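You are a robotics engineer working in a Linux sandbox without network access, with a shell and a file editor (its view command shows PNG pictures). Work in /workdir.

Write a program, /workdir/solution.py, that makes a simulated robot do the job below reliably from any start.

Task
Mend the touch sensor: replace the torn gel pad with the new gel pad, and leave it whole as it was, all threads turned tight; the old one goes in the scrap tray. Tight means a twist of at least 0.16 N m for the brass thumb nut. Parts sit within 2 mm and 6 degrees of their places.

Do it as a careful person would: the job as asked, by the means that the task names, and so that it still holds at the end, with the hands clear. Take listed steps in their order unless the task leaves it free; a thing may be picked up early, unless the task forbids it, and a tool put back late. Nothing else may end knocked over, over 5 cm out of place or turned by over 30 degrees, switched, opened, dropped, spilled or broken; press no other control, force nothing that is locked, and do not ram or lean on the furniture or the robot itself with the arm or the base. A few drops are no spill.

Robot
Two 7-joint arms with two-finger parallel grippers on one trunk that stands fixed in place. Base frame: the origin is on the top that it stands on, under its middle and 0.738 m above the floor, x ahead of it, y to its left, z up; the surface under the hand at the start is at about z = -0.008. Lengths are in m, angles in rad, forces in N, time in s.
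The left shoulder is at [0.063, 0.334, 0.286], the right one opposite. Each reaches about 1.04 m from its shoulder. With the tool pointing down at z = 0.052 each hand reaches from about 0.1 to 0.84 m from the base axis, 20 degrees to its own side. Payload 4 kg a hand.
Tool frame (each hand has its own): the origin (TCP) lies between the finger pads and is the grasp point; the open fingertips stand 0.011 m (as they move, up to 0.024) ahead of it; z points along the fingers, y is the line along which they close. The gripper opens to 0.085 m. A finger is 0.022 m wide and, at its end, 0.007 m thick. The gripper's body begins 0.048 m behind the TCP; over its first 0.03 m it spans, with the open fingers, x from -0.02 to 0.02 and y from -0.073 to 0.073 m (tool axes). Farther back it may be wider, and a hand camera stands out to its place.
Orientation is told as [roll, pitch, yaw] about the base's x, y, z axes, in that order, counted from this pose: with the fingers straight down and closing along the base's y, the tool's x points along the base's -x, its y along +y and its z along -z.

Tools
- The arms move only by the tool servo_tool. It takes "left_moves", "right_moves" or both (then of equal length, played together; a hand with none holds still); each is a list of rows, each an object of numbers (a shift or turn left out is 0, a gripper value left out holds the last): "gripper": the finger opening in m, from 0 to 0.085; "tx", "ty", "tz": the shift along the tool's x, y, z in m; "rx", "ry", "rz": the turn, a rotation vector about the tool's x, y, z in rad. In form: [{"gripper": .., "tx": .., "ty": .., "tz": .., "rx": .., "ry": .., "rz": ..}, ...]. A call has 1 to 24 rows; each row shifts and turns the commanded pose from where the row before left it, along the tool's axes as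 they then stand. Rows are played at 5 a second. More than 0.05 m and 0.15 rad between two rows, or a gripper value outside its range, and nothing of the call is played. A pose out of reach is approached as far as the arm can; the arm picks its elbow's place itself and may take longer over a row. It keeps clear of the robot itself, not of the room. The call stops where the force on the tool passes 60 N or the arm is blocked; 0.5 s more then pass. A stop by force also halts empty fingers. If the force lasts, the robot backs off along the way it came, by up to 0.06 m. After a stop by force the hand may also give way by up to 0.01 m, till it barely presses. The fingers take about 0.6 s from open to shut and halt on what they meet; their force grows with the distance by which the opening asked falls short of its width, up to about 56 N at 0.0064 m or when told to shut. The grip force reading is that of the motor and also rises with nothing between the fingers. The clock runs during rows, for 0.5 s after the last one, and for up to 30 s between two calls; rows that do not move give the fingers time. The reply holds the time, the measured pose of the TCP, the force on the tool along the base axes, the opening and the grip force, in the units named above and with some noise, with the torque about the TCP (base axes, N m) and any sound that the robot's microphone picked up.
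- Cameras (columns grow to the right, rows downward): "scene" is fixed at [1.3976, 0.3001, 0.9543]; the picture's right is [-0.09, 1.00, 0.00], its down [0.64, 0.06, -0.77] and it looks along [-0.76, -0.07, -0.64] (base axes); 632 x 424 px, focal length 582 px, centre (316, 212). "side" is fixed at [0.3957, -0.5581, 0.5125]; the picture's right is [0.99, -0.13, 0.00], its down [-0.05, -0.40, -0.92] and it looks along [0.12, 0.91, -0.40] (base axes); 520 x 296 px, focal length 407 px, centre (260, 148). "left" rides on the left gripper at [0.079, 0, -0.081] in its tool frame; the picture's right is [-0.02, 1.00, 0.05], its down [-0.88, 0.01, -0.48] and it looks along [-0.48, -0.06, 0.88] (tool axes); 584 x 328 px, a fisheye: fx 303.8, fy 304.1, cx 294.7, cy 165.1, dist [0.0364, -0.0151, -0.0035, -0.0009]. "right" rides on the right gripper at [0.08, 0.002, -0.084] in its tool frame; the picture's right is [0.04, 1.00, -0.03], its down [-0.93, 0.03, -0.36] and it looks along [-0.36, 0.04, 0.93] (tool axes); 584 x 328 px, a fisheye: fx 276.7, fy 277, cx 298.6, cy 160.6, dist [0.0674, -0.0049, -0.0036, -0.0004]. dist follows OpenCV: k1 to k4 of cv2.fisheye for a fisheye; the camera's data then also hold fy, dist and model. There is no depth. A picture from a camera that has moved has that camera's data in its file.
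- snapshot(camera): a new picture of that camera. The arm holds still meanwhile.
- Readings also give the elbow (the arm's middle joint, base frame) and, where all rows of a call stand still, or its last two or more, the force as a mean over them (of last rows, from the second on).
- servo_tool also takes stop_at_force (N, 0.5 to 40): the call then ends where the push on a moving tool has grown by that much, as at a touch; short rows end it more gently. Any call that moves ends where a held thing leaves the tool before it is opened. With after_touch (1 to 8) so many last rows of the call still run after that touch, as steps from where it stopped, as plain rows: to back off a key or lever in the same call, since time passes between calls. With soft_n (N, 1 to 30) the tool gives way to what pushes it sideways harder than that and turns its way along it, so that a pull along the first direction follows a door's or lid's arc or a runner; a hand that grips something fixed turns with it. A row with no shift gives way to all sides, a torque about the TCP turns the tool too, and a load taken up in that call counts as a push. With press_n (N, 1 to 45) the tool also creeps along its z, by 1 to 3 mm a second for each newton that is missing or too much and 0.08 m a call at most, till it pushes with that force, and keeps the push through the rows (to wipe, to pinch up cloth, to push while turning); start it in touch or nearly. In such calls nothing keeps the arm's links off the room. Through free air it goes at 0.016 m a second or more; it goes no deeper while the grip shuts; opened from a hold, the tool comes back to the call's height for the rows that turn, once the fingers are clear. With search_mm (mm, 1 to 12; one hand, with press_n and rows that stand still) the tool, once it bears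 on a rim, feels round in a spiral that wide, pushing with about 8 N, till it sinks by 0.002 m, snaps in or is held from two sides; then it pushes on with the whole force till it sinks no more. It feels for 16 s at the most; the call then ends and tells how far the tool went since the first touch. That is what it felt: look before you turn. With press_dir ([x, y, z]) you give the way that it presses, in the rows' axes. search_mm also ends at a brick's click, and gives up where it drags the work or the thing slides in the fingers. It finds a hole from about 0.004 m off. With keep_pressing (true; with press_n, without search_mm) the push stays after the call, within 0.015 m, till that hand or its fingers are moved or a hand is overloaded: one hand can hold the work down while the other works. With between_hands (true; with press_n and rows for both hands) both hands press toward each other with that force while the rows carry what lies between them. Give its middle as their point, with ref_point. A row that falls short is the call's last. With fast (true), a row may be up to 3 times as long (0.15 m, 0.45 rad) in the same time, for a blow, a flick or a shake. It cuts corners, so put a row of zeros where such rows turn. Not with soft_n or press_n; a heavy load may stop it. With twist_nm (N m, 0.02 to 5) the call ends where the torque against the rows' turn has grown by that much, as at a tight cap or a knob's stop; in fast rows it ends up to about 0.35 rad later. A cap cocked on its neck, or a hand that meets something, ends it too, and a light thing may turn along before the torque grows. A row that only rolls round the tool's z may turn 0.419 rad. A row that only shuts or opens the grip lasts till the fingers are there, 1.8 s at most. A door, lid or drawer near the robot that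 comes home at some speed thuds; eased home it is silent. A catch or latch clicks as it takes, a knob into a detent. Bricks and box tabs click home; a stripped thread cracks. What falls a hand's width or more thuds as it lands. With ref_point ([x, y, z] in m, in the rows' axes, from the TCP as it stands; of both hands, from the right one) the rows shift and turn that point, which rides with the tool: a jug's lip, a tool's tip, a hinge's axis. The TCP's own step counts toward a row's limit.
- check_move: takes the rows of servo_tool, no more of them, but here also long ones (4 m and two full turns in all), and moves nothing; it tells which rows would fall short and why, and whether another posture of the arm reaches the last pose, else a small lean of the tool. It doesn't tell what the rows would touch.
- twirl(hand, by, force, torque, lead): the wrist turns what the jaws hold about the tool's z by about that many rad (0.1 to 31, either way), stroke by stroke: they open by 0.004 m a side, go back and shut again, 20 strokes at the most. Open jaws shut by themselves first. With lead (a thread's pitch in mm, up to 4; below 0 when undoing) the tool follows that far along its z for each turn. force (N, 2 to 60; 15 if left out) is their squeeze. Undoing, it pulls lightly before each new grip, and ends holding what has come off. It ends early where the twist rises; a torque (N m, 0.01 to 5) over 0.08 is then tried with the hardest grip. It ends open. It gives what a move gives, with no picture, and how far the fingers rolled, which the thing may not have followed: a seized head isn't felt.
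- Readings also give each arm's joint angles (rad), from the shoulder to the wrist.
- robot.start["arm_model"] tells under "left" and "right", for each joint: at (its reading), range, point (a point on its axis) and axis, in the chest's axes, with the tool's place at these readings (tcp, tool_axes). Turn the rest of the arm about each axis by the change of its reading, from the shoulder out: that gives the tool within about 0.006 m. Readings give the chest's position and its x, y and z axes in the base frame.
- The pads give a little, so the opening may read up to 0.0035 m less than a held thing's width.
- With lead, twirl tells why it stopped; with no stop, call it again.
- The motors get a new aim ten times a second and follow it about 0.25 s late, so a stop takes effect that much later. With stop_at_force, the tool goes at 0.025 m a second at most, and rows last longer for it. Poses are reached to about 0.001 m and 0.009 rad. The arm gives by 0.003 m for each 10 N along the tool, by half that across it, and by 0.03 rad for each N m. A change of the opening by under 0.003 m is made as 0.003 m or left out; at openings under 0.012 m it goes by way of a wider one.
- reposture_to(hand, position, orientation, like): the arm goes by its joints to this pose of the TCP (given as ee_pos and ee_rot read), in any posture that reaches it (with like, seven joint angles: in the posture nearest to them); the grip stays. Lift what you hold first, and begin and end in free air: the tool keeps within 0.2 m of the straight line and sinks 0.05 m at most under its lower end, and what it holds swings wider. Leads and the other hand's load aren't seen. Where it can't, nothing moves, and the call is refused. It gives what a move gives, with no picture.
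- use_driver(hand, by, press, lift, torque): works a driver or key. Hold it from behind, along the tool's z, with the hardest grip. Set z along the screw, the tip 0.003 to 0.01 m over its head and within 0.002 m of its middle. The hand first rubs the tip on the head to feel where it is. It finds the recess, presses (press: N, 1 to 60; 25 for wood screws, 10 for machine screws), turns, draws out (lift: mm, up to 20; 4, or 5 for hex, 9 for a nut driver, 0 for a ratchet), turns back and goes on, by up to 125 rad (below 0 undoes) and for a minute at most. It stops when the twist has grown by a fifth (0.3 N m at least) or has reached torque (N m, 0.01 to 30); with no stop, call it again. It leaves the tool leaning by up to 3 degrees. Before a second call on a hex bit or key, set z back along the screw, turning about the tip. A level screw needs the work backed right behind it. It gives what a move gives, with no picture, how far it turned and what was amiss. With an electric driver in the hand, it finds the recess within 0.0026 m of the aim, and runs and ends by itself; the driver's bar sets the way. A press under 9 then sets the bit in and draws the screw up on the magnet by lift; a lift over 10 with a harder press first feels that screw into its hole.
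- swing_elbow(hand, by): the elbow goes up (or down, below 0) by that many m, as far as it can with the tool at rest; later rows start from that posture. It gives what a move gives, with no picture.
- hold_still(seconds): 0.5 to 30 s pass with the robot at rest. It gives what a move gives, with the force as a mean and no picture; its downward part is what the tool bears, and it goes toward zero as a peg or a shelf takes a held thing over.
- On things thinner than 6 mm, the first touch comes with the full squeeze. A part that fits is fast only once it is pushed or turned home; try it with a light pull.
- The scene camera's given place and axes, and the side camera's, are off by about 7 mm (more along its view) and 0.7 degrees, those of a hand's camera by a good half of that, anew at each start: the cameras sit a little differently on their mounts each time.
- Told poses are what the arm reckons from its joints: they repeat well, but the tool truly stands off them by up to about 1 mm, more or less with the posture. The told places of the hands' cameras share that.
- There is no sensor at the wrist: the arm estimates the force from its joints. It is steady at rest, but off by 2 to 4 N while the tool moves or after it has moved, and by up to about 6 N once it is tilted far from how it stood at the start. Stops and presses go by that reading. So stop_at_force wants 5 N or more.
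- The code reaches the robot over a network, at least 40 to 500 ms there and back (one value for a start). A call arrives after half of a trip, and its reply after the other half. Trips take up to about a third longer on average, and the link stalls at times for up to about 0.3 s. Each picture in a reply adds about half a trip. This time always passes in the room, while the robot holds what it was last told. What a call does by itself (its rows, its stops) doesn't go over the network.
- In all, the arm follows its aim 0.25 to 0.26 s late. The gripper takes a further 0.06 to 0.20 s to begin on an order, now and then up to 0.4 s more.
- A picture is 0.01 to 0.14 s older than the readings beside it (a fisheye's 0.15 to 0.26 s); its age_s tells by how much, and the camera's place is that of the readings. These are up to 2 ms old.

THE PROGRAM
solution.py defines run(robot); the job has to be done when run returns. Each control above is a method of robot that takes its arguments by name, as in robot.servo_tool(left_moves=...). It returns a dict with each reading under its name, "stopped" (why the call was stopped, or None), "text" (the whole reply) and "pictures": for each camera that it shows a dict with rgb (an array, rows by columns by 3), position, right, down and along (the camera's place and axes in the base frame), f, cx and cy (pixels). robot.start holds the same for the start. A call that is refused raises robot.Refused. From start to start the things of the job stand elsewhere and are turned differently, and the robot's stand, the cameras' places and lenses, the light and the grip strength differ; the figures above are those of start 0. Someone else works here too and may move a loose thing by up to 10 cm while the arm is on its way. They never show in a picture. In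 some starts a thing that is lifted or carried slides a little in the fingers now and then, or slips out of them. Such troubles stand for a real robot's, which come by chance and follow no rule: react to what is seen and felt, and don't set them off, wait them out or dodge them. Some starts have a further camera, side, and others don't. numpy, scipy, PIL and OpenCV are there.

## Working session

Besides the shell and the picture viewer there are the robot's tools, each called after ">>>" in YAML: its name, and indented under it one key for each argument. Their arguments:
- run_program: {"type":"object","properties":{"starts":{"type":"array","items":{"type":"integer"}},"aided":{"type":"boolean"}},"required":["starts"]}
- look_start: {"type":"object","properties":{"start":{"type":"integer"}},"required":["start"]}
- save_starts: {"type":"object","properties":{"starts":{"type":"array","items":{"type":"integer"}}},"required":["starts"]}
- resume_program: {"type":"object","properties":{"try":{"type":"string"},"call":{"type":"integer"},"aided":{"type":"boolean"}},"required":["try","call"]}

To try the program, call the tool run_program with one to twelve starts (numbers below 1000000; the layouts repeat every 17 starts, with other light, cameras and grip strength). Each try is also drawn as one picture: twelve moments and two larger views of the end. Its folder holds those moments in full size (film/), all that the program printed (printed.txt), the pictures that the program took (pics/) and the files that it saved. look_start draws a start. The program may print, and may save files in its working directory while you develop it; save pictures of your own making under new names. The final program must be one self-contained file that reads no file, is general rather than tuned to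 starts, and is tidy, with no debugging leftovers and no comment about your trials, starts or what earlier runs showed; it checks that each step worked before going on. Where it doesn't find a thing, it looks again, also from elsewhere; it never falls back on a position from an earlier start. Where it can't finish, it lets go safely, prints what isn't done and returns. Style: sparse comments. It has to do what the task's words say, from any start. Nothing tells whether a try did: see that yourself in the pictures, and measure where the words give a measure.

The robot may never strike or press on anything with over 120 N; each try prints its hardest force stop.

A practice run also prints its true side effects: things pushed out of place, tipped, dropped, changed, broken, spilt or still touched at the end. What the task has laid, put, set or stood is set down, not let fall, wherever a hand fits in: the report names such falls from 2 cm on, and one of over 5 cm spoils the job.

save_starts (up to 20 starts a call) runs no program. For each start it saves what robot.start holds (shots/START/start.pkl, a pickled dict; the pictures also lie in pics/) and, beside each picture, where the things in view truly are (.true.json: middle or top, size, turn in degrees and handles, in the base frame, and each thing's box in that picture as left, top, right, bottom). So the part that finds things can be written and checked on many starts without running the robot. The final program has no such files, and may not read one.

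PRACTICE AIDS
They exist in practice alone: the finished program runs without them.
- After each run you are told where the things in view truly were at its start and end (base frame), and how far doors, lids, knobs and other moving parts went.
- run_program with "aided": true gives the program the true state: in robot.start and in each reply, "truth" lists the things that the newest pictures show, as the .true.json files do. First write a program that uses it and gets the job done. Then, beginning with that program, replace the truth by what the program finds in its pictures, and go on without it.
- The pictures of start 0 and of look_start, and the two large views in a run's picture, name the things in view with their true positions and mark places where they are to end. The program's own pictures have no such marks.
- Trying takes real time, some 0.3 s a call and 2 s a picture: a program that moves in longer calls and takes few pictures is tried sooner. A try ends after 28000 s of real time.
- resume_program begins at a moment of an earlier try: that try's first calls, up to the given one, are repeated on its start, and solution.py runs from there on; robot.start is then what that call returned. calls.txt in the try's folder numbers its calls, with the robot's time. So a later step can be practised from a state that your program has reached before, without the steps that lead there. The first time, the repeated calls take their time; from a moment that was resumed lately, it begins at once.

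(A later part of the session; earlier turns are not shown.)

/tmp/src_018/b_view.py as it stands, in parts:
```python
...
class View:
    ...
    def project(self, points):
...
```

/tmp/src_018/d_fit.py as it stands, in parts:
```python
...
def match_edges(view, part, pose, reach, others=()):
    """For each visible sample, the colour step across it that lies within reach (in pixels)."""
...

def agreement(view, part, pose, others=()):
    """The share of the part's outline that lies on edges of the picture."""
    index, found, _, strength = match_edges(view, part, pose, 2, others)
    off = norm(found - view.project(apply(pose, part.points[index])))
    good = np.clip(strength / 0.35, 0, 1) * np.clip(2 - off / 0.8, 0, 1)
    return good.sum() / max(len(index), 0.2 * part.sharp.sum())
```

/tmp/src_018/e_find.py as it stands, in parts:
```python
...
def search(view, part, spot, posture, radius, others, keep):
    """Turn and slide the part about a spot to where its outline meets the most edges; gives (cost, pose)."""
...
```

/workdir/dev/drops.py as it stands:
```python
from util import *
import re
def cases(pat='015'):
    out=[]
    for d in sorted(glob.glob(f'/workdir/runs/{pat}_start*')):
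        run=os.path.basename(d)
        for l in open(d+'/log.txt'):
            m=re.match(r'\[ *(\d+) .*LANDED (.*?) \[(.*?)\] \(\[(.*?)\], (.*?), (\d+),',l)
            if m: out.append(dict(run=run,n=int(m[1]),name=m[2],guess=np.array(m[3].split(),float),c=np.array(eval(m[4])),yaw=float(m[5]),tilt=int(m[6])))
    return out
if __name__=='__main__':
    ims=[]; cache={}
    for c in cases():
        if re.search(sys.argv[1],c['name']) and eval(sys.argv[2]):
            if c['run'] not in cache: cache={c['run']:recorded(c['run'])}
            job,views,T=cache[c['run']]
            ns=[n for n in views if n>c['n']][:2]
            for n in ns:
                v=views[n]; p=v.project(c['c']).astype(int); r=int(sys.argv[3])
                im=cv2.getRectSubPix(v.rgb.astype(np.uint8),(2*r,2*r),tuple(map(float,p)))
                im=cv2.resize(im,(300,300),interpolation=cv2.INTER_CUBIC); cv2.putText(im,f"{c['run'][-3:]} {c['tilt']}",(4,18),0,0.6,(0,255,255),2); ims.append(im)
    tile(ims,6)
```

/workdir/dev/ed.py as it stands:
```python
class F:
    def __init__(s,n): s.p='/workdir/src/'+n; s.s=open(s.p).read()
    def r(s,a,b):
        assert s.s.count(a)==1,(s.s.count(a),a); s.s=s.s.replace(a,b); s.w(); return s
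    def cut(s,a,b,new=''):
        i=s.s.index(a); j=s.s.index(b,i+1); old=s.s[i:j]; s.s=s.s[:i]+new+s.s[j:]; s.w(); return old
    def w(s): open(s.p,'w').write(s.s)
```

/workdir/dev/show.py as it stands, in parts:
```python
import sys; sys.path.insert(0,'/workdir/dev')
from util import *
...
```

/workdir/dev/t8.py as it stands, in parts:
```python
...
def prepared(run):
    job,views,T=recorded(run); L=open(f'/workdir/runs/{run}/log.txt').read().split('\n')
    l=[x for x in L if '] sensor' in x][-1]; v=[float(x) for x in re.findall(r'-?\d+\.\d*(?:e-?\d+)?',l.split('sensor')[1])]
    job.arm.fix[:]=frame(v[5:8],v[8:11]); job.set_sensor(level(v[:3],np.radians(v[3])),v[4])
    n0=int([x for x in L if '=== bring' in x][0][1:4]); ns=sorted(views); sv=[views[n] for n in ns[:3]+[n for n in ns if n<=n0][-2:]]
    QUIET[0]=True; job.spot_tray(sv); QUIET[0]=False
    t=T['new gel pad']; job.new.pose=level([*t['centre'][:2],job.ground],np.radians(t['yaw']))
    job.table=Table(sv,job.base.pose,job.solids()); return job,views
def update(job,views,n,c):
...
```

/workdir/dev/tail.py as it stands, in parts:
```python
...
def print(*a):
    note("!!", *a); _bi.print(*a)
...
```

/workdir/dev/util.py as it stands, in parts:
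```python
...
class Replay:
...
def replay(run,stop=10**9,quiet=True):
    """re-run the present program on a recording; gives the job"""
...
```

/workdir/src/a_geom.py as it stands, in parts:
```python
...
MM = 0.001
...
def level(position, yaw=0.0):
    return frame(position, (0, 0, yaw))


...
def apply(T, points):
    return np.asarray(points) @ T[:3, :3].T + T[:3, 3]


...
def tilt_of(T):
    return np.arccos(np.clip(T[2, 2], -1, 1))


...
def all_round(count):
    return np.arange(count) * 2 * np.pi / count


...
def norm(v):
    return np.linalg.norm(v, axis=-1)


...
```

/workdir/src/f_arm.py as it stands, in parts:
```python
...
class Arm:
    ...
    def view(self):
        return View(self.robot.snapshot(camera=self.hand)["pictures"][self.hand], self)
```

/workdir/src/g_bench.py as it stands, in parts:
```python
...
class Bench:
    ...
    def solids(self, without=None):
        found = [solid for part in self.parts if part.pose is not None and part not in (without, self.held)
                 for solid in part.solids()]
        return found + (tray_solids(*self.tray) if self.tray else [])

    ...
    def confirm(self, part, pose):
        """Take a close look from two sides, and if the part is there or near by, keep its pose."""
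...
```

```bash
cd /workdir && cut -c1-210 runs/018_start138/log.txt | head -150
```

```text
[  2    9.6]    reposture right [-0.138, -0.11, -0.208, 1.007, -0.087, 1.04, 0.052] 
[  4   18.5]    reposture left [0.623, 0.159, -0.016, 1.321, 0.0, 1.459, 0.0] 
[ 17   36.3] sensor [ 0.165  -0.0106 -0.0046] 129.5310 0.9916 [0. 0. 0.] [0. 0. 0.] [1. 1.]
[ 17   36.3] sensor [ 0.1623 -0.0053 -0.0091] 129.8247 1.0043 [-0.0007  0.0034 -0.0006] [-0.005   0.0052 -0.0046] [0.99 1.   1.   0.99 0.98 0.94]
[ 17   36.3] tray [ 0.271  -0.1753 -0.0051] 157.1261 [0.1594 0.1087]
[ 25   47.8]    check left hand would fall short: row 7 (row 7: the arm would meet the robot's body; short by 0.009 m and 0.0 rad; no clear posture reaches the last pose fr [0.0561 0.0158 0.1769]
[ 30   53.0]    check left hand would fall short: row 7 (row 7: the arm would meet the robot's body; short by 0.012 m and 0.157 rad; another posture of the arm reaches the  [ 0.1597 -0.0236  0.1788]
[ 31   53.0]    check left hand would fall short: row 6, 7, 8, 9, 10, 11, 12, 13, 14 (row 6: the arm would meet the robot's body; short by 0.008 m and 0.244 rad; another po [ 0.1513 -0.0201  0.1788]
[ 35   59.7] sensor [ 0.1623 -0.0054 -0.0028] 129.7386 0.9999 [ 0.001   0.0047 -0.0054] [-0.0034  0.0017 -0.0032] [0.99 1.   0.99 0.99 0.98 0.95 1.   0.99 1.   0.98 0.96 0.99 0.99 0.99]
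[ 39   69.3]    touch at -0.4000 [0.2 0. ]
[ 40   70.9]    touch at -0.4000 [ 0.2 -0.1]
[ 40   70.9] table -0.0032 -0.0028
[ 40   70.9] sensor [ 0.1624 -0.0055 -0.0032] 129.7369 0.9999 [ 0.001   0.0044 -0.005 ] [-0.0039  0.0018 -0.003 ] [0.99 1.   1.   0.99 0.98 0.96 1.   0.99 1.   0.95 0.96 0.99 0.99 0.99]
[ 40   70.9]    likeliest 1 new gel pad [((0.78), ([0.055 , 0.0708, 0.0088]), 0), ((0.78), ([0.055 , 0.0708, 0.0088]), 0), ((0.78), ([0.055 , 0.0708, 0.0088]), 0)]
[ 43   77.7]    likeliest 1 new gel pad [((0.91), ([0.0542, 0.0706, 0.0084]), 4), ((0.89), ([0.0539, 0.07  , 0.0106]), 3), ((0.89), ([0.0539, 0.07  , 0.0106]), 3)]
[ 47   83.8]    likeliest 2 new gel pad [((0.87), ([0.0546, 0.0708, 0.0081]), 1), ((0.87), ([0.0546, 0.0708, 0.0081]), 1), ((0.87), ([0.0546, 0.0708, 0.0081]), 1)]
[ 47   83.8]    confirm new gel pad [ 0.0547  0.0706 -0.0032] [24.9049  0.    ]
[ 47   83.8] tray [ 0.2706 -0.1753  0.0008] 156.9794 [0.159  0.1085]
[ 55   97.6] === bring dust hood put_aside
[ 61  107.4] inspect dust hood [1.   0.97 0.94] [ 0.1626 -0.0051  0.0448] [ 0.2 -0.4  0. ] -0.0000
[ 64  113.7]    grip 0.0159 77.7000 0.0160 [-0.1  0.5 -0.2] twist 0.4000 0.0000 0.0000 [ 0.  0. 75.]
[ 65  117.5]    HEARD : pop
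[ 65  117.5]    pull 30.0000  : [-1.3, 1.1, -3.2] | left
[ 68  124.7]    touch at 0.7000 [-0.1  0. ]
[ 73  129.1] inspect dust hood [0.99 0.96 0.93] [ 0.3122  0.0101 -0.0032] [ 0.2 -0.2  0. ] -0.1000
[ 85  145.8] sensor [ 0.1623 -0.0055 -0.0032] 129.7681 1.0000 [ 0.0008  0.0046 -0.0051] [-0.0034  0.0024 -0.0029] [0.99 1.   1.   0.99 0.98 0.96 1.   0.99 1.   0.95 0.95 0.98 0.98 0.97 0.93 0.96 0.96 0.88 0.98 
[ 85  145.8] sensor [ 0.1623 -0.0055 -0.0032] 129.7765 1.0000 [ 0.0008  0.0046 -0.0051] [-0.0034  0.0024 -0.0029] [0.96 0.96 0.88 0.96 0.93 0.92 1.   0.96 0.93]
[ 85  145.8] === bring first thumb nut put_aside
[ 91  152.4] inspect first thumb nut [0.98 0.95 0.92] [ 0.1879 -0.0362  0.0709] [-0.   0.   0.1] 0.0000
[ 94  231.3]    twirl {'by': -31.0, 'lead': -1.0, 'force': 30} [ 0.1881 -0.0364  0.1034] 0.0320  : -16.05
[ 96  299.2]    twirl {'by': -31.0, 'lead': -1.0, 'force': 30} [ 0.1882 -0.0359  0.1033] 0.0320  : -12.56
[ 98  304.7]    pull 0.1000  : [-0.6, 1.0, -7.0] | left
[101  341.9]    twirl {'by': -31.0, 'lead': -1.0, 'force': 30} [ 0.1886 -0.0368  0.1109] 0.0212 it has come off its thread and is still held : -6.283
[102  343.2]    grip 0.0212 78.4000 0.0220 [  0.7  -0.4 -10.2] twist 0.1000 0.0000 0.0000 [ 0.  0. 26.]
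[103  347.1]    pull 29.4000  : [-1.5, 2.3, -2.7] | left
[108  361.1]    touch at 0.9000 [-0.4 -0.6]
[113  365.5] inspect first thumb nut [0.94 0.91 0.88] [ 0.132  -0.1409 -0.0032] [-0.2  0.1  0. ] 0.0000
[113  365.5] === bring second thumb nut put_aside
[118  369.7] inspect second thumb nut [0.98 0.95 0.92] [0.1367 0.0253 0.071 ] [-0.  -0.   0.2] 0.0000
[121  450.1]    twirl {'by': -31.0, 'lead': -1.0, 'force': 30} [0.137  0.0252 0.1029] 0.0324  : -16.40
[123  519.1]    twirl {'by': -31.0, 'lead': -1.0, 'force': 30} [0.1369 0.0251 0.1035] 0.0324  : -12.56
[125  524.7]    pull 0.0000  : [-0.2, -1.7, -11.6] | le
[128  577.8]    twirl {'by': -31.0, 'lead': -1.0, 'force': 30} [0.1366 0.0258 0.1117] 0.0220 it has come off its thread and is still held : -9.425
[129  579.1]    grip 0.0220 77.6000 0.0220 [ -0.5  -0.1 -10.9] twist -0.0800 0.0000 0.0000 [ 0.  0. 26.]
[130  582.9]    pull 30.2000  : [-0.9, 0.8, -2.9] | left
[136  598.5]    touch at 4.0000 [-0.3 -0.4]
[137  600.0]    touch at 4.1000 [ 0.1 -0.8]
[142  604.6] inspect second thumb nut [0.96 0.93 0.9 ] [ 0.3575 -0.0965 -0.0032] [ 0.1 -0.1  0. ] 0.0000
[142  604.6] === bring clamp plate put_aside
[148  609.9] inspect clamp plate [0.99 0.96 0.93] [ 0.1625 -0.0055  0.0628] [-0.2 -0.1  0. ] -0.0000
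[151  615.7]    grip 0.0520 73.6000 0.0520 [ 0.3  0.6 -0.5] twist 0.4000 0.0000 0.0000 [ 0.  0. 22.]
[152  619.6]    pull 29.2000  : [-0.9, 0.9, -4.0] | left
[154  622.6] !! clamp plate: stopped in row 8 (left hand): the held thing left the tool; the commanded pose is now the measured one
[159  629.6]    likeliest 1 clamp plate []
[162  634.3]    likeliest 1 clamp plate [((0.91), ([ 0.3349, -0.1361,  0.022 ]), 21), ((0.91), ([ 0.3349, -0.1361,  0.022 ]), 21), ((0.91), ([ 0.3349, -0.1361,  0.022 ]), 21)]
[165  640.7]    likeliest 1 clamp plate [((0.91), ([ 0.3345, -0.136 ,  0.0211]), 21), ((0.91), ([ 0.3345, -0.136 ,  0.0211]), 21), ((0.91), ([ 0.3345, -0.136 ,  0.0211]), 21)]
[169  646.8]    likeliest 2 clamp plate [((0.76), ([ 0.3346, -0.1359,  0.0206]), 21), ((0.76), ([ 0.3346, -0.1361,  0.0207]), 21), ((0.76), ([ 0.3346, -0.1361,  0.0207]), 21)]
[169  646.8]    confirm clamp plate [ 0.334  -0.1371  0.0168] [96.0582 20.5463]
[176  660.3]    grip 0.0520 74.4000 0.0520 [ 0.8  0.7 -0.3] twist -0.5600 0.1100 0.1900 [-4.  0. 24.]
[180  667.0] !! clamp plate: stopped in row 5 (left hand): the force on the tool passed its limit at 74 N (the readings are from after the stop); the commanded pose is now the measured one
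[183  670.5] !! clamp plate: stopped in row 5 (left hand): the force on the tool passed its limit at 66 N (the readings are from after the stop); the commanded pose is now the measured one
[184  671.7]    touch at 70.3000 [-0.2  0.2]
[191  681.7]    likeliest 1 clamp plate [((0.95), ([0.2046, 0.131 , 0.0341]), 44), ((0.95), ([0.2047, 0.1311, 0.0338]), 44), ((0.64), ([0.2067, 0.1275, 0.0407]), 40)]
[195  688.3]    likeliest 2 clamp plate [((0.84), ([0.2046, 0.1305, 0.0354]), 44), ((0.84), ([0.2046, 0.1305, 0.0354]), 44), ((0.41), ([0.2076, 0.1272, 0.0404]), 41)]
[195  688.3]    confirm clamp plate [0.2065 0.1284 0.0325] [132.8405  44.436 ]
[195  688.3] !! Stopped: the clamp plate cannot be grasped where it lies. Not done: take off the clamp plate; take off the light ring; put the torn gel pad in the scrap tray; fit the new gel pad; fit the light 
```

```bash
cd /workdir && grep -n -E "likeliest|confirm|!!|=== bring" runs/018_start139/log.txt | cut -c1-200 | head -70; grep -n -A60 "bring new gel" runs/018_start141/log.txt | cut -c1-170 | head -50
```

```text
11:[ 38   76.7]    likeliest 1 new gel pad [((0.66), ([ 0.561 , -0.0032,  0.0106]), 35), ((0.66), ([ 0.5609, -0.004 ,  0.0093]), 25), ((0.64), ([ 0.561 , -0.003 ,  0.0108]), 25)]
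12:[ 43   88.8]    likeliest 1 new gel pad [((0.83), ([0.5777, 0.0047, 0.0049]), 95), ((0.78), ([0.5884, 0.0139, 0.0051]), 94), ((0.75), ([0.583 , 0.0046, 0.0049]), 85)]
13:[ 47   96.2]    likeliest 2 new gel pad [((0.46), ([ 0.5721, -0.0046,  0.0095]), 108), ((0.44), ([ 0.5654, -0.0104,  0.0092]), 108)]
14:[ 47   96.2]    confirm new gel pad [0.5651 0.0034 0.013 ] [-48.8535 108.3905]
16:[ 56  112.7] === bring dust hood put_aside
26:[ 91  174.2] === bring first thumb nut put_aside
35:[116  356.9] === bring second thumb nut put_aside
46:[148  605.0] === bring clamp plate put_aside
52:[169  643.9] === bring light ring put_aside
141:[278  721.8] === bring torn gel pad put_in_tray
148:[299  760.2] === bring new gel pad put_on_seat
151:[304  770.4] !! new gel pad: the fingers missed it
152:[309  777.0]    likeliest 1 new gel pad [((0.76), ([0.6002, 0.0233, 0.0062]), 89), ((0.76), ([0.6053, 0.028 , 0.005 ]), 89), ((0.7), ([ 0.6065,  0.0299, -0.0014]), 90)]
153:[313  785.1]    likeliest 2 new gel pad [((0.49), ([0.5833, 0.007 , 0.0114]), 110), ((0.49), ([0.6042, 0.0253, 0.0112]), 110), ((0.31), ([0.6002, 0.0198, 0.0182]), 111)]
154:[313  785.1]    confirm new gel pad [0.5763 0.0149 0.0153] [-49.0668 110.0891]
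157:[319  798.6] !! new gel pad: the fingers missed it
158:[324  804.7]    likeliest 1 new gel pad [((0.81), ([0.5943, 0.0195, 0.0021]), 89), ((0.75), ([0.6115, 0.0345, 0.0021]), 88), ((0.67), ([ 0.6113,  0.0351, -0.0037]), 90)]
159:[328  812.5]    likeliest 2 new gel pad [((0.45), ([0.5832, 0.0075, 0.0105]), 109), ((0.39), ([0.5769, 0.0004, 0.0122]), 109), ((0.31), ([0.5886, 0.0104, 0.0139]), 109)]
160:[328  812.5]    confirm new gel pad [0.5761 0.0153 0.0142] [-49.3387 109.1581]
163:[334  826.5] !! new gel pad: the fingers missed it
164:[339  833.3]    likeliest 1 new gel pad [((0.78), ([0.6081, 0.0314, 0.0019]), 89), ((0.77), ([0.6142, 0.0364, 0.0025]), 89), ((0.71), ([ 0.6185,  0.0415, -0.0065]), 90)]
165:[343  841.2]    likeliest 2 new gel pad [((0.47), ([0.5828, 0.0065, 0.0124]), 109), ((0.31), ([0.5933, 0.0139, 0.0143]), 109), ((0.31), ([0.587 , 0.0083, 0.0152]), 109)]
166:[343  841.2]    confirm new gel pad [0.5758 0.0144 0.016 ] [-49.03   109.0947]
169:[350  857.5] !! new gel pad: the fingers missed it
170:[355  863.9]    likeliest 1 new gel pad [((0.8), ([0.5937, 0.0185, 0.0038]), 89), ((0.79), ([0.6054, 0.0287, 0.0033]), 88), ((0.75), ([ 0.5771,  0.0047, -0.0009]), 90)]
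171:[359  871.8]    likeliest 2 new gel pad [((0.49), ([0.5828, 0.0071, 0.0103]), 109), ((0.31), ([0.5878, 0.0096, 0.0127]), 110), ((0.31), ([0.5981, 0.0186, 0.0129]), 110)]
172:[359  871.8]    confirm new gel pad [0.5759 0.0151 0.0141] [-49.0069 109.4872]
175:[365  886.5] !! new gel pad: the fingers missed it
176:[370  892.7]    likeliest 1 new gel pad [((0.78), ([0.5807, 0.0078, 0.0018]), 89), ((0.72), ([ 0.6124,  0.0359, -0.0003]), 88), ((0.71), ([ 0.5846,  0.0121, -0.0047]), 90)]
177:[374  900.5]    likeliest 2 new gel pad [((0.44), ([0.5833, 0.0071, 0.0137]), 109), ((0.35), ([0.5805, 0.0074, 0.003 ]), 89), ((0.31), ([0.5913, 0.0122, 0.0164]), 109)]
178:[374  900.5]    confirm new gel pad [0.5764 0.0151 0.0173] [-48.7722 108.8735]
181:[381  917.9] !! new gel pad: the fingers missed it
182:[386  924.1]    likeliest 1 new gel pad [((0.74), ([0.6143, 0.0367, 0.0019]), 88), ((0.71), ([0.6059, 0.0296, 0.0018]), 89), ((0.68), ([ 0.6163,  0.0395, -0.005 ]), 90)]
183:[390  931.9]    likeliest 2 new gel pad [((0.42), ([0.5838, 0.0083, 0.0088]), 109), ((0.41), ([0.6058, 0.0275, 0.0084]), 109)]
184:[390  931.9]    confirm new gel pad [0.5769 0.0163 0.0125] [-48.8259 109.2845]
187:[396  946.4] !! new gel pad: the fingers missed it
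188:[401  952.6]    likeliest 1 new gel pad [((0.78), ([0.5805, 0.0076, 0.001 ]), 89), ((0.75), ([0.6151, 0.0377, 0.0009]), 88), ((0.7), ([ 0.5869,  0.0138, -0.0051]), 90)]
189:[405  960.4]    likeliest 2 new gel pad [((0.41), ([ 0.5694, -0.0062,  0.0114]), 109), ((0.41), ([0.5826, 0.0056, 0.0109]), 110), ((0.4), ([0.5849, 0.0093, 0.0082]), 109)]
190:[405  960.4]    confirm new gel pad [0.5623 0.0017 0.0151] [ 33.663  109.0696]
193:[411  974.5] !! new gel pad: the fingers missed it
194:[416  980.9]    likeliest 1 new gel pad [((0.78), ([0.5987, 0.0227, 0.0037]), 89), ((0.73), ([ 0.5942,  0.0196, -0.0027]), 90), ((0.73), ([0.5953, 0.0198, 0.0024]), 88)]
195:[420  988.8]    likeliest 2 new gel pad [((0.31), ([0.5872, 0.0077, 0.0241]), 111), ((0.31), ([0.5811, 0.0024, 0.0242]), 111), ((0.27), ([ 0.5698, -0.0075,  0.0219]), 110)]
196:[420  988.8]    confirm new gel pad [0.5803 0.0155 0.0281] [ 37.3447 110.6537]
199:[426 1002.5] !! new gel pad: the fingers missed it
200:[431 1008.8]    likeliest 1 new gel pad [((0.85), ([0.5836, 0.0093, 0.005 ]), 88), ((0.78), ([0.5986, 0.0225, 0.005 ]), 89), ((0.7), ([0.5928, 0.0179, 0.    ]), 90)]
201:[435 1016.5]    likeliest 2 new gel pad [((0.37), ([0.5789, 0.0028, 0.0149]), 110), ((0.37), ([0.5871, 0.0099, 0.015 ]), 110), ((0.31), ([0.5873, 0.0082, 0.0231]), 111)]
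202:[435 1016.5]    confirm new gel pad [0.5719 0.0107 0.0187] [-49.022  109.5999]
205:[442 1034.2] !! new gel pad: the fingers missed it
206:[447 1040.8]    likeliest 1 new gel pad [((0.8), ([0.5799, 0.0069, 0.0009]), 89), ((0.8), ([0.587 , 0.0128, 0.002 ]), 89), ((0.7), ([ 0.6065,  0.0305, -0.0031]), 90)]
207:[452 1050.5]    likeliest 2 new gel pad [((0.48), ([0.5792, 0.0039, 0.0103]), 110), ((0.48), ([0.5838, 0.0079, 0.0097]), 110), ((0.47), ([0.588 , 0.0116, 0.0096]), 110)]
208:[452 1050.5]    confirm new gel pad [0.5722 0.0117 0.014 ] [-49.2045 109.5329]
211:[458 1064.8] !! new gel pad: the fingers missed it
212:[463 1071.2]    likeliest 1 new gel pad [((0.79), ([0.6033, 0.0273, 0.0007]), 88), ((0.73), ([0.5949, 0.0202, 0.0004]), 89), ((0.69), ([ 0.5877,  0.0145, -0.0053]), 90)]
213:[467 1079.0]    likeliest 2 new gel pad [((0.43), ([0.5791, 0.004 , 0.01  ]), 109), ((0.3), ([ 0.5675, -0.0082,  0.0135]), 109)]
214:[467 1079.0]    confirm new gel pad [0.5721 0.0118 0.0137] [-49.459  109.3714]
217:[473 1093.2] !! new gel pad: the fingers missed it
218:[478 1099.6]    likeliest 1 new gel pad [((0.81), ([0.5793, 0.0061, 0.003 ]), 89), ((0.79), ([0.5854, 0.0112, 0.0036]), 89), ((0.72), ([ 0.5889,  0.0147, -0.0003]), 90)]
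219:[482 1107.5]    likeliest 2 new gel pad [((0.47), ([0.5798, 0.0039, 0.0129]), 110), ((0.28), ([0.596 , 0.0162, 0.0189]), 111)]
220:[482 1107.5]    confirm new gel pad [0.5727 0.0117 0.0167] [-49.2894 109.6264]
223:[489 1125.0] !! new gel pad: the fingers missed it
224:[494 1131.5]    likeliest 1 new gel pad [((0.78), ([0.5799, 0.0068, 0.0024]), 89), ((0.75), ([0.6028, 0.0268, 0.0022]), 89), ((0.67), ([ 0.5967,  0.0225, -0.005 ]), 90)]
225:[499 1141.1]    likeliest 2 new gel pad [((0.38), ([0.5796, 0.0047, 0.0086]), 109), ((0.34), ([ 0.5684, -0.0069,  0.0117]), 109)]
226:[499 1141.1]    confirm new gel pad [0.5726 0.0126 0.0123] [-49.2264 109.3371]
229:[505 1155.1] !! new gel pad: the fingers missed it
230:[507 1158.4] !! Stopped: the new gel pad could not be brought to its place. Not done: fit the new gel pad; fit the light ring; fit the clamp plate; fit the second thumb nut; fit the first thumb nu
70:[211  779.2] === bring new gel pad put_on_seat
71-[218  786.9] inspect new gel pad [1.   0.97 0.94] [ 0.5493  0.4653 -0.0062] [ 0.9 -0.1  0. ] 0.2000
72-[221  792.7]    grip 0.0343 49.4000 0.0343 [-0.   0.1  0.2] twist -1.4600 0.0000 0.0000 [ 0.  0. 28.]
73-[226  800.3]    in hand [0.47 0.67 0.63] 0.0000 -4.5000
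74-[226  800.3] !! new gel pad: it lies badly in the fingers
75-[227  804.3]    pull 29.8000  : [0.5, 1.5, -0.7] | left_
76-[231  812.5]    touch at 14.0000 [-0.3 -0. ]
77-[232  813.7]    touch at 14.0000 [-0.1 -0. ]
78-[237  819.9]    likeliest 1 new gel pad [((0.98), ([0.5543, 0.4343, 0.0067]), 11), ((0.98), ([0.5526, 0.4343, 0.0067]), 3), ((0.98), ([0.5526, 0.4343, 0.0067]), 3)]
79-[241  826.3]    likeliest 2 new gel pad [((0.84), ([0.5527, 0.4346, 0.0056]), 2), ((0.84), ([0.5527, 0.4346, 0.0056]), 2), ((0.84), ([0.5527, 0.4346, 0.0056]), 2)]
80-[241  826.3]    confirm new gel pad [ 0.5528  0.4349 -0.0062] [-178.4275    0.    ]
81-[246  831.9] inspect new gel pad [1.   0.97 0.94] [ 0.5525  0.4348 -0.0062] [0.3 0.  0. ] 0.2000
82-[249  837.7]    grip 0.0343 48.8000 0.0343 [ 0.1 -0.3 -0.4] twist -0.1800 -0.0000 -0.0000 [ 0.  0. 28.]
83-[254  843.5]    in hand [0.9  0.87 0.83] 1.2000 -2.6000
84-[256  850.6]    touch at 4.9000 [0.3 0. ]
85-[257  851.9]    touch at 5.2000 [ 0.1 -0.9]
86-[258  861.0]    press 12 {'search_mm': 3} [0.4471 0.2846 0.0787] : it sank and bears again, or is held from [': [-0.0007, -0.0002, -0.0028]\nchest position: [0.0001, 0
87-[259  872.7]    press 12 {'search_mm': 3} [0.447  0.2847 0.0787] : it sank and bears again, or is held from [': [-0.0001, 0.0001, 0.0]\nchest position: [0.0001, 0.0, 0
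88-[259  872.7] !! new gel pad: it did not go on
89-[260  876.5]    pull 29.6000  : [0.1, 1.1, -0.5] | left_
90-[264  885.5]    touch at 2.4000 [ 0.2 -0.3]
91-[265  886.9]    touch at 2.4000 [ 0.2 -0.2]
92-[270  892.8]    likeliest 1 new gel pad [((1.0), ([0.5528, 0.4338, 0.0065]), 3), ((1.0), ([0.5528, 0.4338, 0.0065]), 3), ((1.0), ([0.5528, 0.4338, 0.0065]), 3)]
93-[274  899.2]    likeliest 2 new gel pad [((0.86), ([0.5532, 0.4338, 0.0066]), 4), ((0.81), ([0.5538, 0.4339, 0.0062]), 7), ((0.81), ([0.5529, 0.434 , 0.0062]), 2)]
94-[274  899.2]    confirm new gel pad [ 0.5528  0.4342 -0.0062] [-178.4636    0.    ]
95-[279  905.0] inspect new gel pad [1.   0.97 0.94] [ 0.5521  0.4343 -0.0062] [ 0.6 -0.1  0. ] 0.0000
96-[282  910.7]    grip 0.0343 49.4000 0.0343 [0.2 0.6 0. ] twist -0.1800 0.0000 0.0000 [ 0.  0. 28.]
97-[287  916.6]    in hand [0.64 0.59 0.55] 0.2000 0.0000
98-[289  924.1]    touch at 2.4000 [0.4 0.5]
99-[290  925.5]    touch at 2.4000 [0.5 0.3]
100-[291  938.5]    press 12 {'search_mm': 3} [0.4462 0.2857 0.0759] : it sank and bears again, or is held from [': [-0.0016, 0.0005, -0.003]\nchest position: [0.0001, 0.
101-[296  942.8] inspect new gel pad [1.   0.97 0.94] [0.4469 0.2853 0.0478] [-0.4  0.7  0. ] -0.0000
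102-[296  942.8] === bring light ring put_on_seat
103-[301  945.9] inspect light ring [0.93 0.9  0.87] [ 0.4328  0.4348 -0.0062] [ 0.2 -0.1  0. ] -0.0000
104-[304  951.5]    grip 0.0528 50.3000 0.0525 [-0.3  0.6  0.7] twist 0.5400 0.0000 0.0000 [ 0.  0. 22.]
105-[308  955.2]    in hand [0.59 0.55 0.36] 0.2000 0.8000
106-[309  960.9]    touch at 8.3000 [0.2 0.3]
107-[310  962.3]    touch at 8.3000 [0.3 0.3]
108-[311  968.1]    press 12 {'search_mm': 3} [0.447  0.2849 0.0721] : it sank and bears again, or is held from [': [-0.0002, 0.0003, -0.009]\nchest position: [0.0001, 0.
109-[316  972.2] inspect light ring [0.91 0.88 0.85] [0.4473 0.2849 0.0513] [-0.1 -0.3 -0. ] 0.0000
110-[316  972.2] === bring clamp plate put_on_seat
111-[321  975.4] inspect clamp plate [1.   0.97 0.94] [ 0.6278  0.3446 -0.0062] [-0.4 -0.2  0. ] -0.1000
112-[324  981.4]    grip 0.0528 50.1000 0.0525 [ 0.1 -0.5 -0.4] twist 0.7900 0.0000 0.0000 [ 0.  0. 22.]
113-[328  985.5]    in hand [0.87 0.83 0.79] 0.9000 0.9000
114-[329  991.2]    touch at -0.8000 [-0.1  0. ]
115-[334  995.3] inspect clamp plate [0.98 0.95 0.92] [0.4477 0.285  0.0604] [ 0.6 -0.4  0. ] 0.4000
116-[334  995.3] === bring second thumb nut put_on_seat
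117-[340 1000.2] inspect second thumb nut [0.86 0.83 0.8 ] [ 0.4916  0.1802 -0.0062] [0.6 0.2 0. ] 0.0000
118-[343 1006.0]    grip 0.0221 45.6000 0.0222 [-0.3  0.1 -0.4] twist 0.1000 0.0000 0.0000 [ 0.  0. 27.]
119-[347 1010.0]    in hand [0.88 0.84 0.8 ] 0.5000 -0.4000
```

```bash
cd /workdir/dev && cat > /tmp/e.py <<'EOF'
import sys; sys.path.insert(0,'/workdir/dev')
from ed import F
f=F('d_fit.py')
f.s=f.s[:f.s.index('def agreement(')]+'''def edge_hits(view, part, pose, others):
    """How well each visible sample of the outline lies on an edge of the picture, and its normal."""
    index, found, normals, strength = match_edges(view, part, pose, 2, others)
    off = norm(found - view.project(apply(pose, part.points[index])))
    return np.clip(strength / 0.35, 0, 1) * np.clip(2 - off / 0.8, 0, 1), normals


def agreement(view, part, pose, others=()):
    """The share of the part's outline that lies on edges of the picture."""
    hits, _ = edge_hits(view, part, pose, others)
    return hits.sum() / max(len(hits), 0.2 * part.sharp.sum())


def least_agreement(view, part, pose, others):
    """That share in the worst direction, which is small for a mere stripe."""
    hits, normals = edge_hits(view, part, pose, others)
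    weights = (normals @ [np.cos(all_round(12) / 2), np.sin(all_round(12) / 2)]) ** 2
    return (hits @ weights / (weights.sum(0) + 1e-6)).min()


'''
f.w()
EOF
python3 /tmp/e.py
cat > t12.py <<'EOF'
# directional agreement: true fallen parts against the phantom
from t8 import *
QUIET[0]=True
def report(tag,job,part,near):
    o=job.solids(part)
    print(tag,part.name,round(np.degrees(tilt_of(part.pose))),[round(float(agreement(v,part,part.pose,o)),2) for v in near],[round(float(least_agreement(v,part,part.pose,o)),2) for v in near],flush=True)
job,views=prepared('018_start139'); QUIET[0]=True
for a,b in ((43,47),(309,313),(324,328),(339,343),(447,452)):
    near=[views[a],views[b]]; job.looks=lambda *a:near
    ok=job.confirm(job.new,level((0.575,0.005,job.ground))); report(f'false {ok}',job,job.new,near)
last=None
for c in cases():
    if c['c'][2]<-0.1 or c['tilt']<8: continue
    if c['run']!=last: job,views=prepared(c['run']); last=c['run']; QUIET[0]=True
    part=update(job,views,c['n'],c); near=[views[n] for n in sorted(views) if n>c['n']][:2]; job.looks=lambda *a:near
    ok=job.confirm(part,level(c['c']-part.middle)); report(f"{c['run'][-3:]} {ok} {c['tilt']} {np.round(norm(apply(part.pose,part.middle)-c['c'])/MM,1)}",job,part,near)
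EOF
time python3 t12.py; grep -n -A12 "bring light ring" ../runs/018_start139/log.txt | cut -c1-260
```

```text
false False new gel pad 0 [0.0, 0.0] [0.0, 0.0]
false False new gel pad 0 [0.0, 0.0] [0.0, 0.0]
false False new gel pad 0 [0.0, 0.0] [0.0, 0.0]
false False new gel pad 0 [0.0, 0.0] [0.0, 0.0]
false False new gel pad 0 [0.0, 0.0] [0.0, 0.0]
107 True 90 0.8 first thumb nut 90 [0.93, 0.78] [0.85, 0.69]
107 True 90 2.4 second thumb nut 90 [0.57, 0.71] [0.52, 0.67]
107 True 180 0.7 clamp plate 0 [1.0, 1.0] [1.0, 1.0]
107 True 14 0.4 light ring 15 [0.95, 0.93] [0.9, 0.92]
108 True 11 0.9 clamp plate 11 [1.0, 0.98] [1.0, 0.97]
108 True 167 1.5 light ring 13 [0.93, 0.93] [0.9, 0.9]
108 True 111 0.7 torn gel pad 110 [0.94, 0.89] [0.88, 0.85]
108 False 53 54.8 dust hood 0 [0.19, 0.15] [0.15, 0.12]
110 True 180 1.0 first thumb nut 180 [0.85, 0.9] [0.83, 0.87]
110 True 180 1.5 second thumb nut 180 [0.81, 0.9] [0.8, 0.88]
110 True 144 19.8 dust hood 36 [0.98, 0.99] [0.98, 0.99]
111 True 90 2.7 first thumb nut 105 [0.78, 0.8] [0.76, 0.76]
111 True 168 0.9 clamp plate 12 [1.0, 0.98] [1.0, 0.96]
111 False 165 106.6 dust hood 0 [0.06, 0.17] [0.05, 0.14]
112 True 90 0.6 first thumb nut 90 [0.84, 0.65] [0.82, 0.58]
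113 True 11 0.6 clamp plate 11 [0.99, 0.99] [0.99, 0.98]
115 True 180 0.5 second thumb nut 180 [0.84, 0.88] [0.82, 0.87]
115 True 57 1.4 clamp plate 58 [0.93, 0.96] [0.91, 0.95]
115 False 36 79.1 light ring 0 [0.07, 0.08] [0.06, 0.05]
117 True 180 1.1 torn gel pad 180 [0.94, 0.97] [0.87, 0.97]
117 True 132 1.7 new gel pad 132 [1.0, 0.92] [1.0, 0.92]
118 True 174 0.7 light ring 0 [0.81, 0.93] [0.76, 0.87]
118 True 90 1.9 torn gel pad 90 [0.91, 0.87] [0.85, 0.83]
118 True 180 1.4 new gel pad 180 [0.81, 0.93] [0.72, 0.85]
118 True 39 0.7 dust hood 39 [1.0, 0.93] [0.99, 0.82]
52:[169  643.9] === bring light ring put_aside
53-[171  643.9]    check left hand would fall short: row 14, 15, 16 (row 14: joint 1 at its end (1 is at the shoulder); short by 0.011 m and 0.017 rad; another posture of the  [0.3194 0.014  0.0144]
54-[172  643.9]    check left hand would fall short: row 15, 16 (row 15: joint 1 at its end (1 is at the shoulder); short by 0.038 m and 0.017 rad; another posture of the arm  [0.3044 0.029  0.0144]
55-[173  643.9]    check left hand would fall short: row 14, 15, 16 (row 14: joint 1 at its end (1 is at the shoulder); short by 0.015 m and 0.017 rad; another posture of the  [0.3044 0.014  0.0144]
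56-[174  643.9]    check left hand would fall short: row 14, 15, 16 (row 14: joint 1 at its end (1 is at the shoulder); short by 0.021 m and 0.017 rad; another posture of the  [ 0.3344 -0.001   0.0144]
57-[175  643.9]    check left hand would fall short: row 15, 16, 17 (row 15: joint 1 at its end (1 is at the shoulder); short by 0.023 m and 0.052 rad; another posture of the  [0.2894 0.014  0.0144]
58-[176  643.9]    check left hand would fall short: row 15, 16 (row 15: joint 1 at its end (1 is at the shoulder); short by 0.03 m and 0.035 rad; another posture of the arm r [0.2894 0.044  0.0144]
59-[177  643.9]    check left hand would fall short: row 15, 16, 17 (row 15: joint 1 at its end (1 is at the shoulder); short by 0.033 m and 0.035 rad; another posture of the  [ 0.3044 -0.001   0.0144]
60-[178  643.9]    check left hand would fall short: row 15, 16, 17 (row 15: joint 1 at its end (1 is at the shoulder); short by 0.023 m and 0.017 rad; another posture of the  [0.2894 0.014  0.0144]
61-[179  643.9]    check left hand would fall short: row 13, 14, 15, 16, 17, 18 (row 13: joint 1 at its end (1 is at the shoulder); short by 0.004 m and 0.0 rad; another postu [ 0.1994 -0.061   0.0144]
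62-[180  643.9]    check left hand would fall short: row 15, 16, 17 (row 15: joint 1 at its end (1 is at the shoulder); short by 0.021 m and 0.052 rad; another posture of the  [0.2594 0.029  0.0144]
63-[181  643.9]    check left hand would fall short: row 15, 16, 17 (row 15: joint 1 at its end (1 is at the shoulder); short by 0.008 m and 0.017 rad; another posture of the  [0.2594 0.044  0.0144]
64-[182  643.9]    check left hand would fall short: row 15, 16, 17 (row 15: joint 1 at its end (1 is at the shoulder); short by 0.021 m and 0.017 rad; another posture of the  [0.2594 0.029  0.0144]
real	2m1.930s
user	2m0.246s
sys	0m1.840s
```

```bash
cd /workdir/dev && cat > t13.py <<'EOF'
from util import *
old=Bench.confirm
def conf(s,part,pose):
    seen=[]; ol=s.looks
    def looks(*a):
        for v in ol(*a): seen.append(v); yield v
    s.looks=looks; ok=old(s,part,pose); del s.looks
    o=s.solids(part)
    if ok: print(part.name,round(np.degrees(tilt_of(part.pose))),[round(float(agreement(v,part,part.pose,o)),2) for v in seen],[round(float(least_agreement(v,part,part.pose,o)),2) for v in seen],flush=True)
    return ok
Bench.confirm=conf
replay(sys.argv[1],int(sys.argv[2]))
EOF
time python3 t13.py 018_start139 380
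```

```text
new gel pad 108 [0.57, 0.53] [0.23, 0.0]
new gel pad: the fingers missed it
new gel pad 110 [0.61, 0.53] [0.42, 0.01]
new gel pad: the fingers missed it
new gel pad 109 [0.62, 0.51] [0.46, 0.06]
new gel pad: the fingers missed it
new gel pad 109 [0.63, 0.51] [0.48, 0.13]
new gel pad: the fingers missed it
new gel pad 109 [0.64, 0.53] [0.47, 0.19]
new gel pad: the fingers missed it
new gel pad 109 [0.62, 0.53] [0.44, 0.0]
replay ended 381 servo_tool
real	0m58.838s
user	0m58.468s
sys	0m0.494s
```

```bash
cd /workdir/dev && cat > /tmp/j.py <<'EOF'
import sys; sys.path.insert(0,'/workdir/dev')
from util import *
r=Replay('018_start139'); print(r.start['arm_model']['left']['range'])
for n in (4,56,91,116,148,160,169,265,268,278,299):
    d=r.calls[n][2]
    if 'left_ee_pos' in d: print(n,d['left_ee_pos'],d['left_joint angles'],d['left_elbow'])
import re
for d in sorted(glob.glob('/workdir/runs/01[68]_start*')):
    L=[l for l in open(d+'/log.txt') if ' check ' in l]
    from collections import Counter
    print(os.path.basename(d),len(L),Counter(re.search(r'\(row \d+: ([^;(]*)',l).group(1) if re.search(r'\(row \d+: ([^;(]*)',l) else '?' for l in L).most_common(3))
EOF
python3 /tmp/j.py; sed -n 125,142p ../runs/018_start139/log.txt | cut -c1-230
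```

```text
[[-3.05433, 3.05433], [-2.19911, 2.19911], [-3.05433, 3.05433], [0.03491, 2.53073], [-3.05433, 3.05433], [-2.04204, 2.04204], [-3.05433, 3.05433]]
4 [0.4743, 0.4837, 0.4261] [-0.332, 0.162, 0.035, 1.316, -0.009, 1.466, 0.01] [0.123, 0.357, 0.7011]
265 [0.3859, 0.1348, 0.113] [2.927, -0.611, 2.354, 1.983, 0.321, 0.782, -1.539] [0.2962, 0.365, 0.6331]
268 [0.2624, 0.0466, 0.0169] [3.058, -1.428, 1.616, 2.222, 1.424, 1.255, -2.834] [0.4749, 0.3529, 0.3519]
016_start124 0 []
016_start125 0 []
016_start126 0 []
016_start127 0 []
016_start128 0 []
016_start129 0 []
016_start130 0 []
016_start131 0 []
016_start132 0 []
016_start133 0 []
016_start134 10 [('the arm would meet the other arm', 8), ("the arm would meet the robot's body", 2)]
016_start135 0 []
018_start129 0 []
018_start130 0 []
018_start131 0 []
018_start132 0 []
018_start136 0 []
018_start137 0 []
018_start138 3 [("the arm would meet the robot's body", 3)]
018_start139 82 [('joint 1 at its end ', 82)]
018_start140 0 []
018_start141 0 []
018_start142 0 []
018_start143 0 []
[251  685.5]    check left hand would fall short: row 13, 14 (row 13: joint 1 at its end (1 is at the shoulder); short by 0.031 m and 0.087 rad; another posture of the arm  [0.2335 0.0438 0.0162]
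[252  685.5]    check left hand would fall short: row 10, 11, 12, 13 (row 10: joint 1 at its end (1 is at the shoulder); short by 0.028 m and 0.209 rad; another posture of  [ 0.3013 -0.0037  0.0162]
[253  685.5]    check left hand would fall short: row 12, 13, 14, 15 (row 12: joint 1 at its end (1 is at the shoulder); short by 0.039 m and 0.297 rad; another posture of  [0.1813 0.0263 0.0162]
[254  685.5]    check left hand would fall short: row 10, 11, 12, 13 (row 10: joint 1 at its end (1 is at the shoulder); short by 0.022 m and 0.175 rad; another posture of  [0.2863 0.0113 0.0162]
[255  685.5]    check left hand would fall short: row 12, 13 (row 12: joint 1 at its end (1 is at the shoulder); short by 0.003 m and 0.017 rad; another posture of the arm  [0.2335 0.0738 0.0162]
[256  685.5]    check left hand would fall short: row 11, 12, 13, 14, 15 (row 11: joint 1 at its end (1 is at the shoulder); short by 0.033 m and 0.244 rad; another posture [ 0.2263 -0.0187  0.0162]
[257  685.5]    check left hand would fall short: row 10, 11, 12, 13 (row 10: joint 1 at its end (1 is at the shoulder); short by 0.01 m and 0.087 rad; another posture of t [0.2563 0.0413 0.0162]
[258  685.5]    check left hand would fall short: row 11, 12, 13, 14 (row 11: joint 1 at its end (1 is at the shoulder); short by 0.027 m and 0.209 rad; another posture of  [0.2563 0.0263 0.0162]
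[259  685.5]    check left hand would fall short: row 12, 13 (row 12: joint 1 at its end (1 is at the shoulder); short by 0.009 m and 0.0 rad; another posture of the arm re [0.3075 0.0018 0.0162]
[260  685.5]    check left hand would fall short: row 13 (row 13: joint 1 at its end (1 is at the shoulder); short by 0.083 m and 0.0 rad; another posture of the arm reache [0.2925 0.0168 0.0162]
[261  685.5]    check left hand would fall short: row 10, 11, 12, 13, 14, 15 (row 10: joint 1 at its end (1 is at the shoulder); short by 0.016 m and 0.122 rad; another pos [ 0.2563 -0.0637  0.0162]
[262  685.5]    check left hand would fall short: row 12, 13 (row 12: joint 1 at its end (1 is at the shoulder); short by 0.01 m and 0.052 rad; another posture of the arm r [0.2321 0.1159 0.0162]
[263  685.5]    check left hand would fall short: row 11, 12, 13, 14, 15, 16 (row 11: joint 1 at its end (1 is at the shoulder); short by 0.029 m and 0.209 rad; another pos [ 0.1663 -0.0337  0.0162]
[268  706.0]    touch at 0.7000 [-0.1 -0.2]
[273  711.5] inspect light ring [0.94 0.91 0.88] [ 0.2585  0.0436 -0.0084] [-0.8  0.3  0. ] 0.2000
[278  721.8] tray [ 0.4037  0.1484 -0.0044] 47.8918 [0.1648 0.1151]
[278  721.8] === bring torn gel pad put_in_tray
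[285  732.2] inspect torn gel pad [1.   0.97 0.94] [0.5892 0.2992 0.0415] [-0.2  0.2  0. ] -0.4000
```

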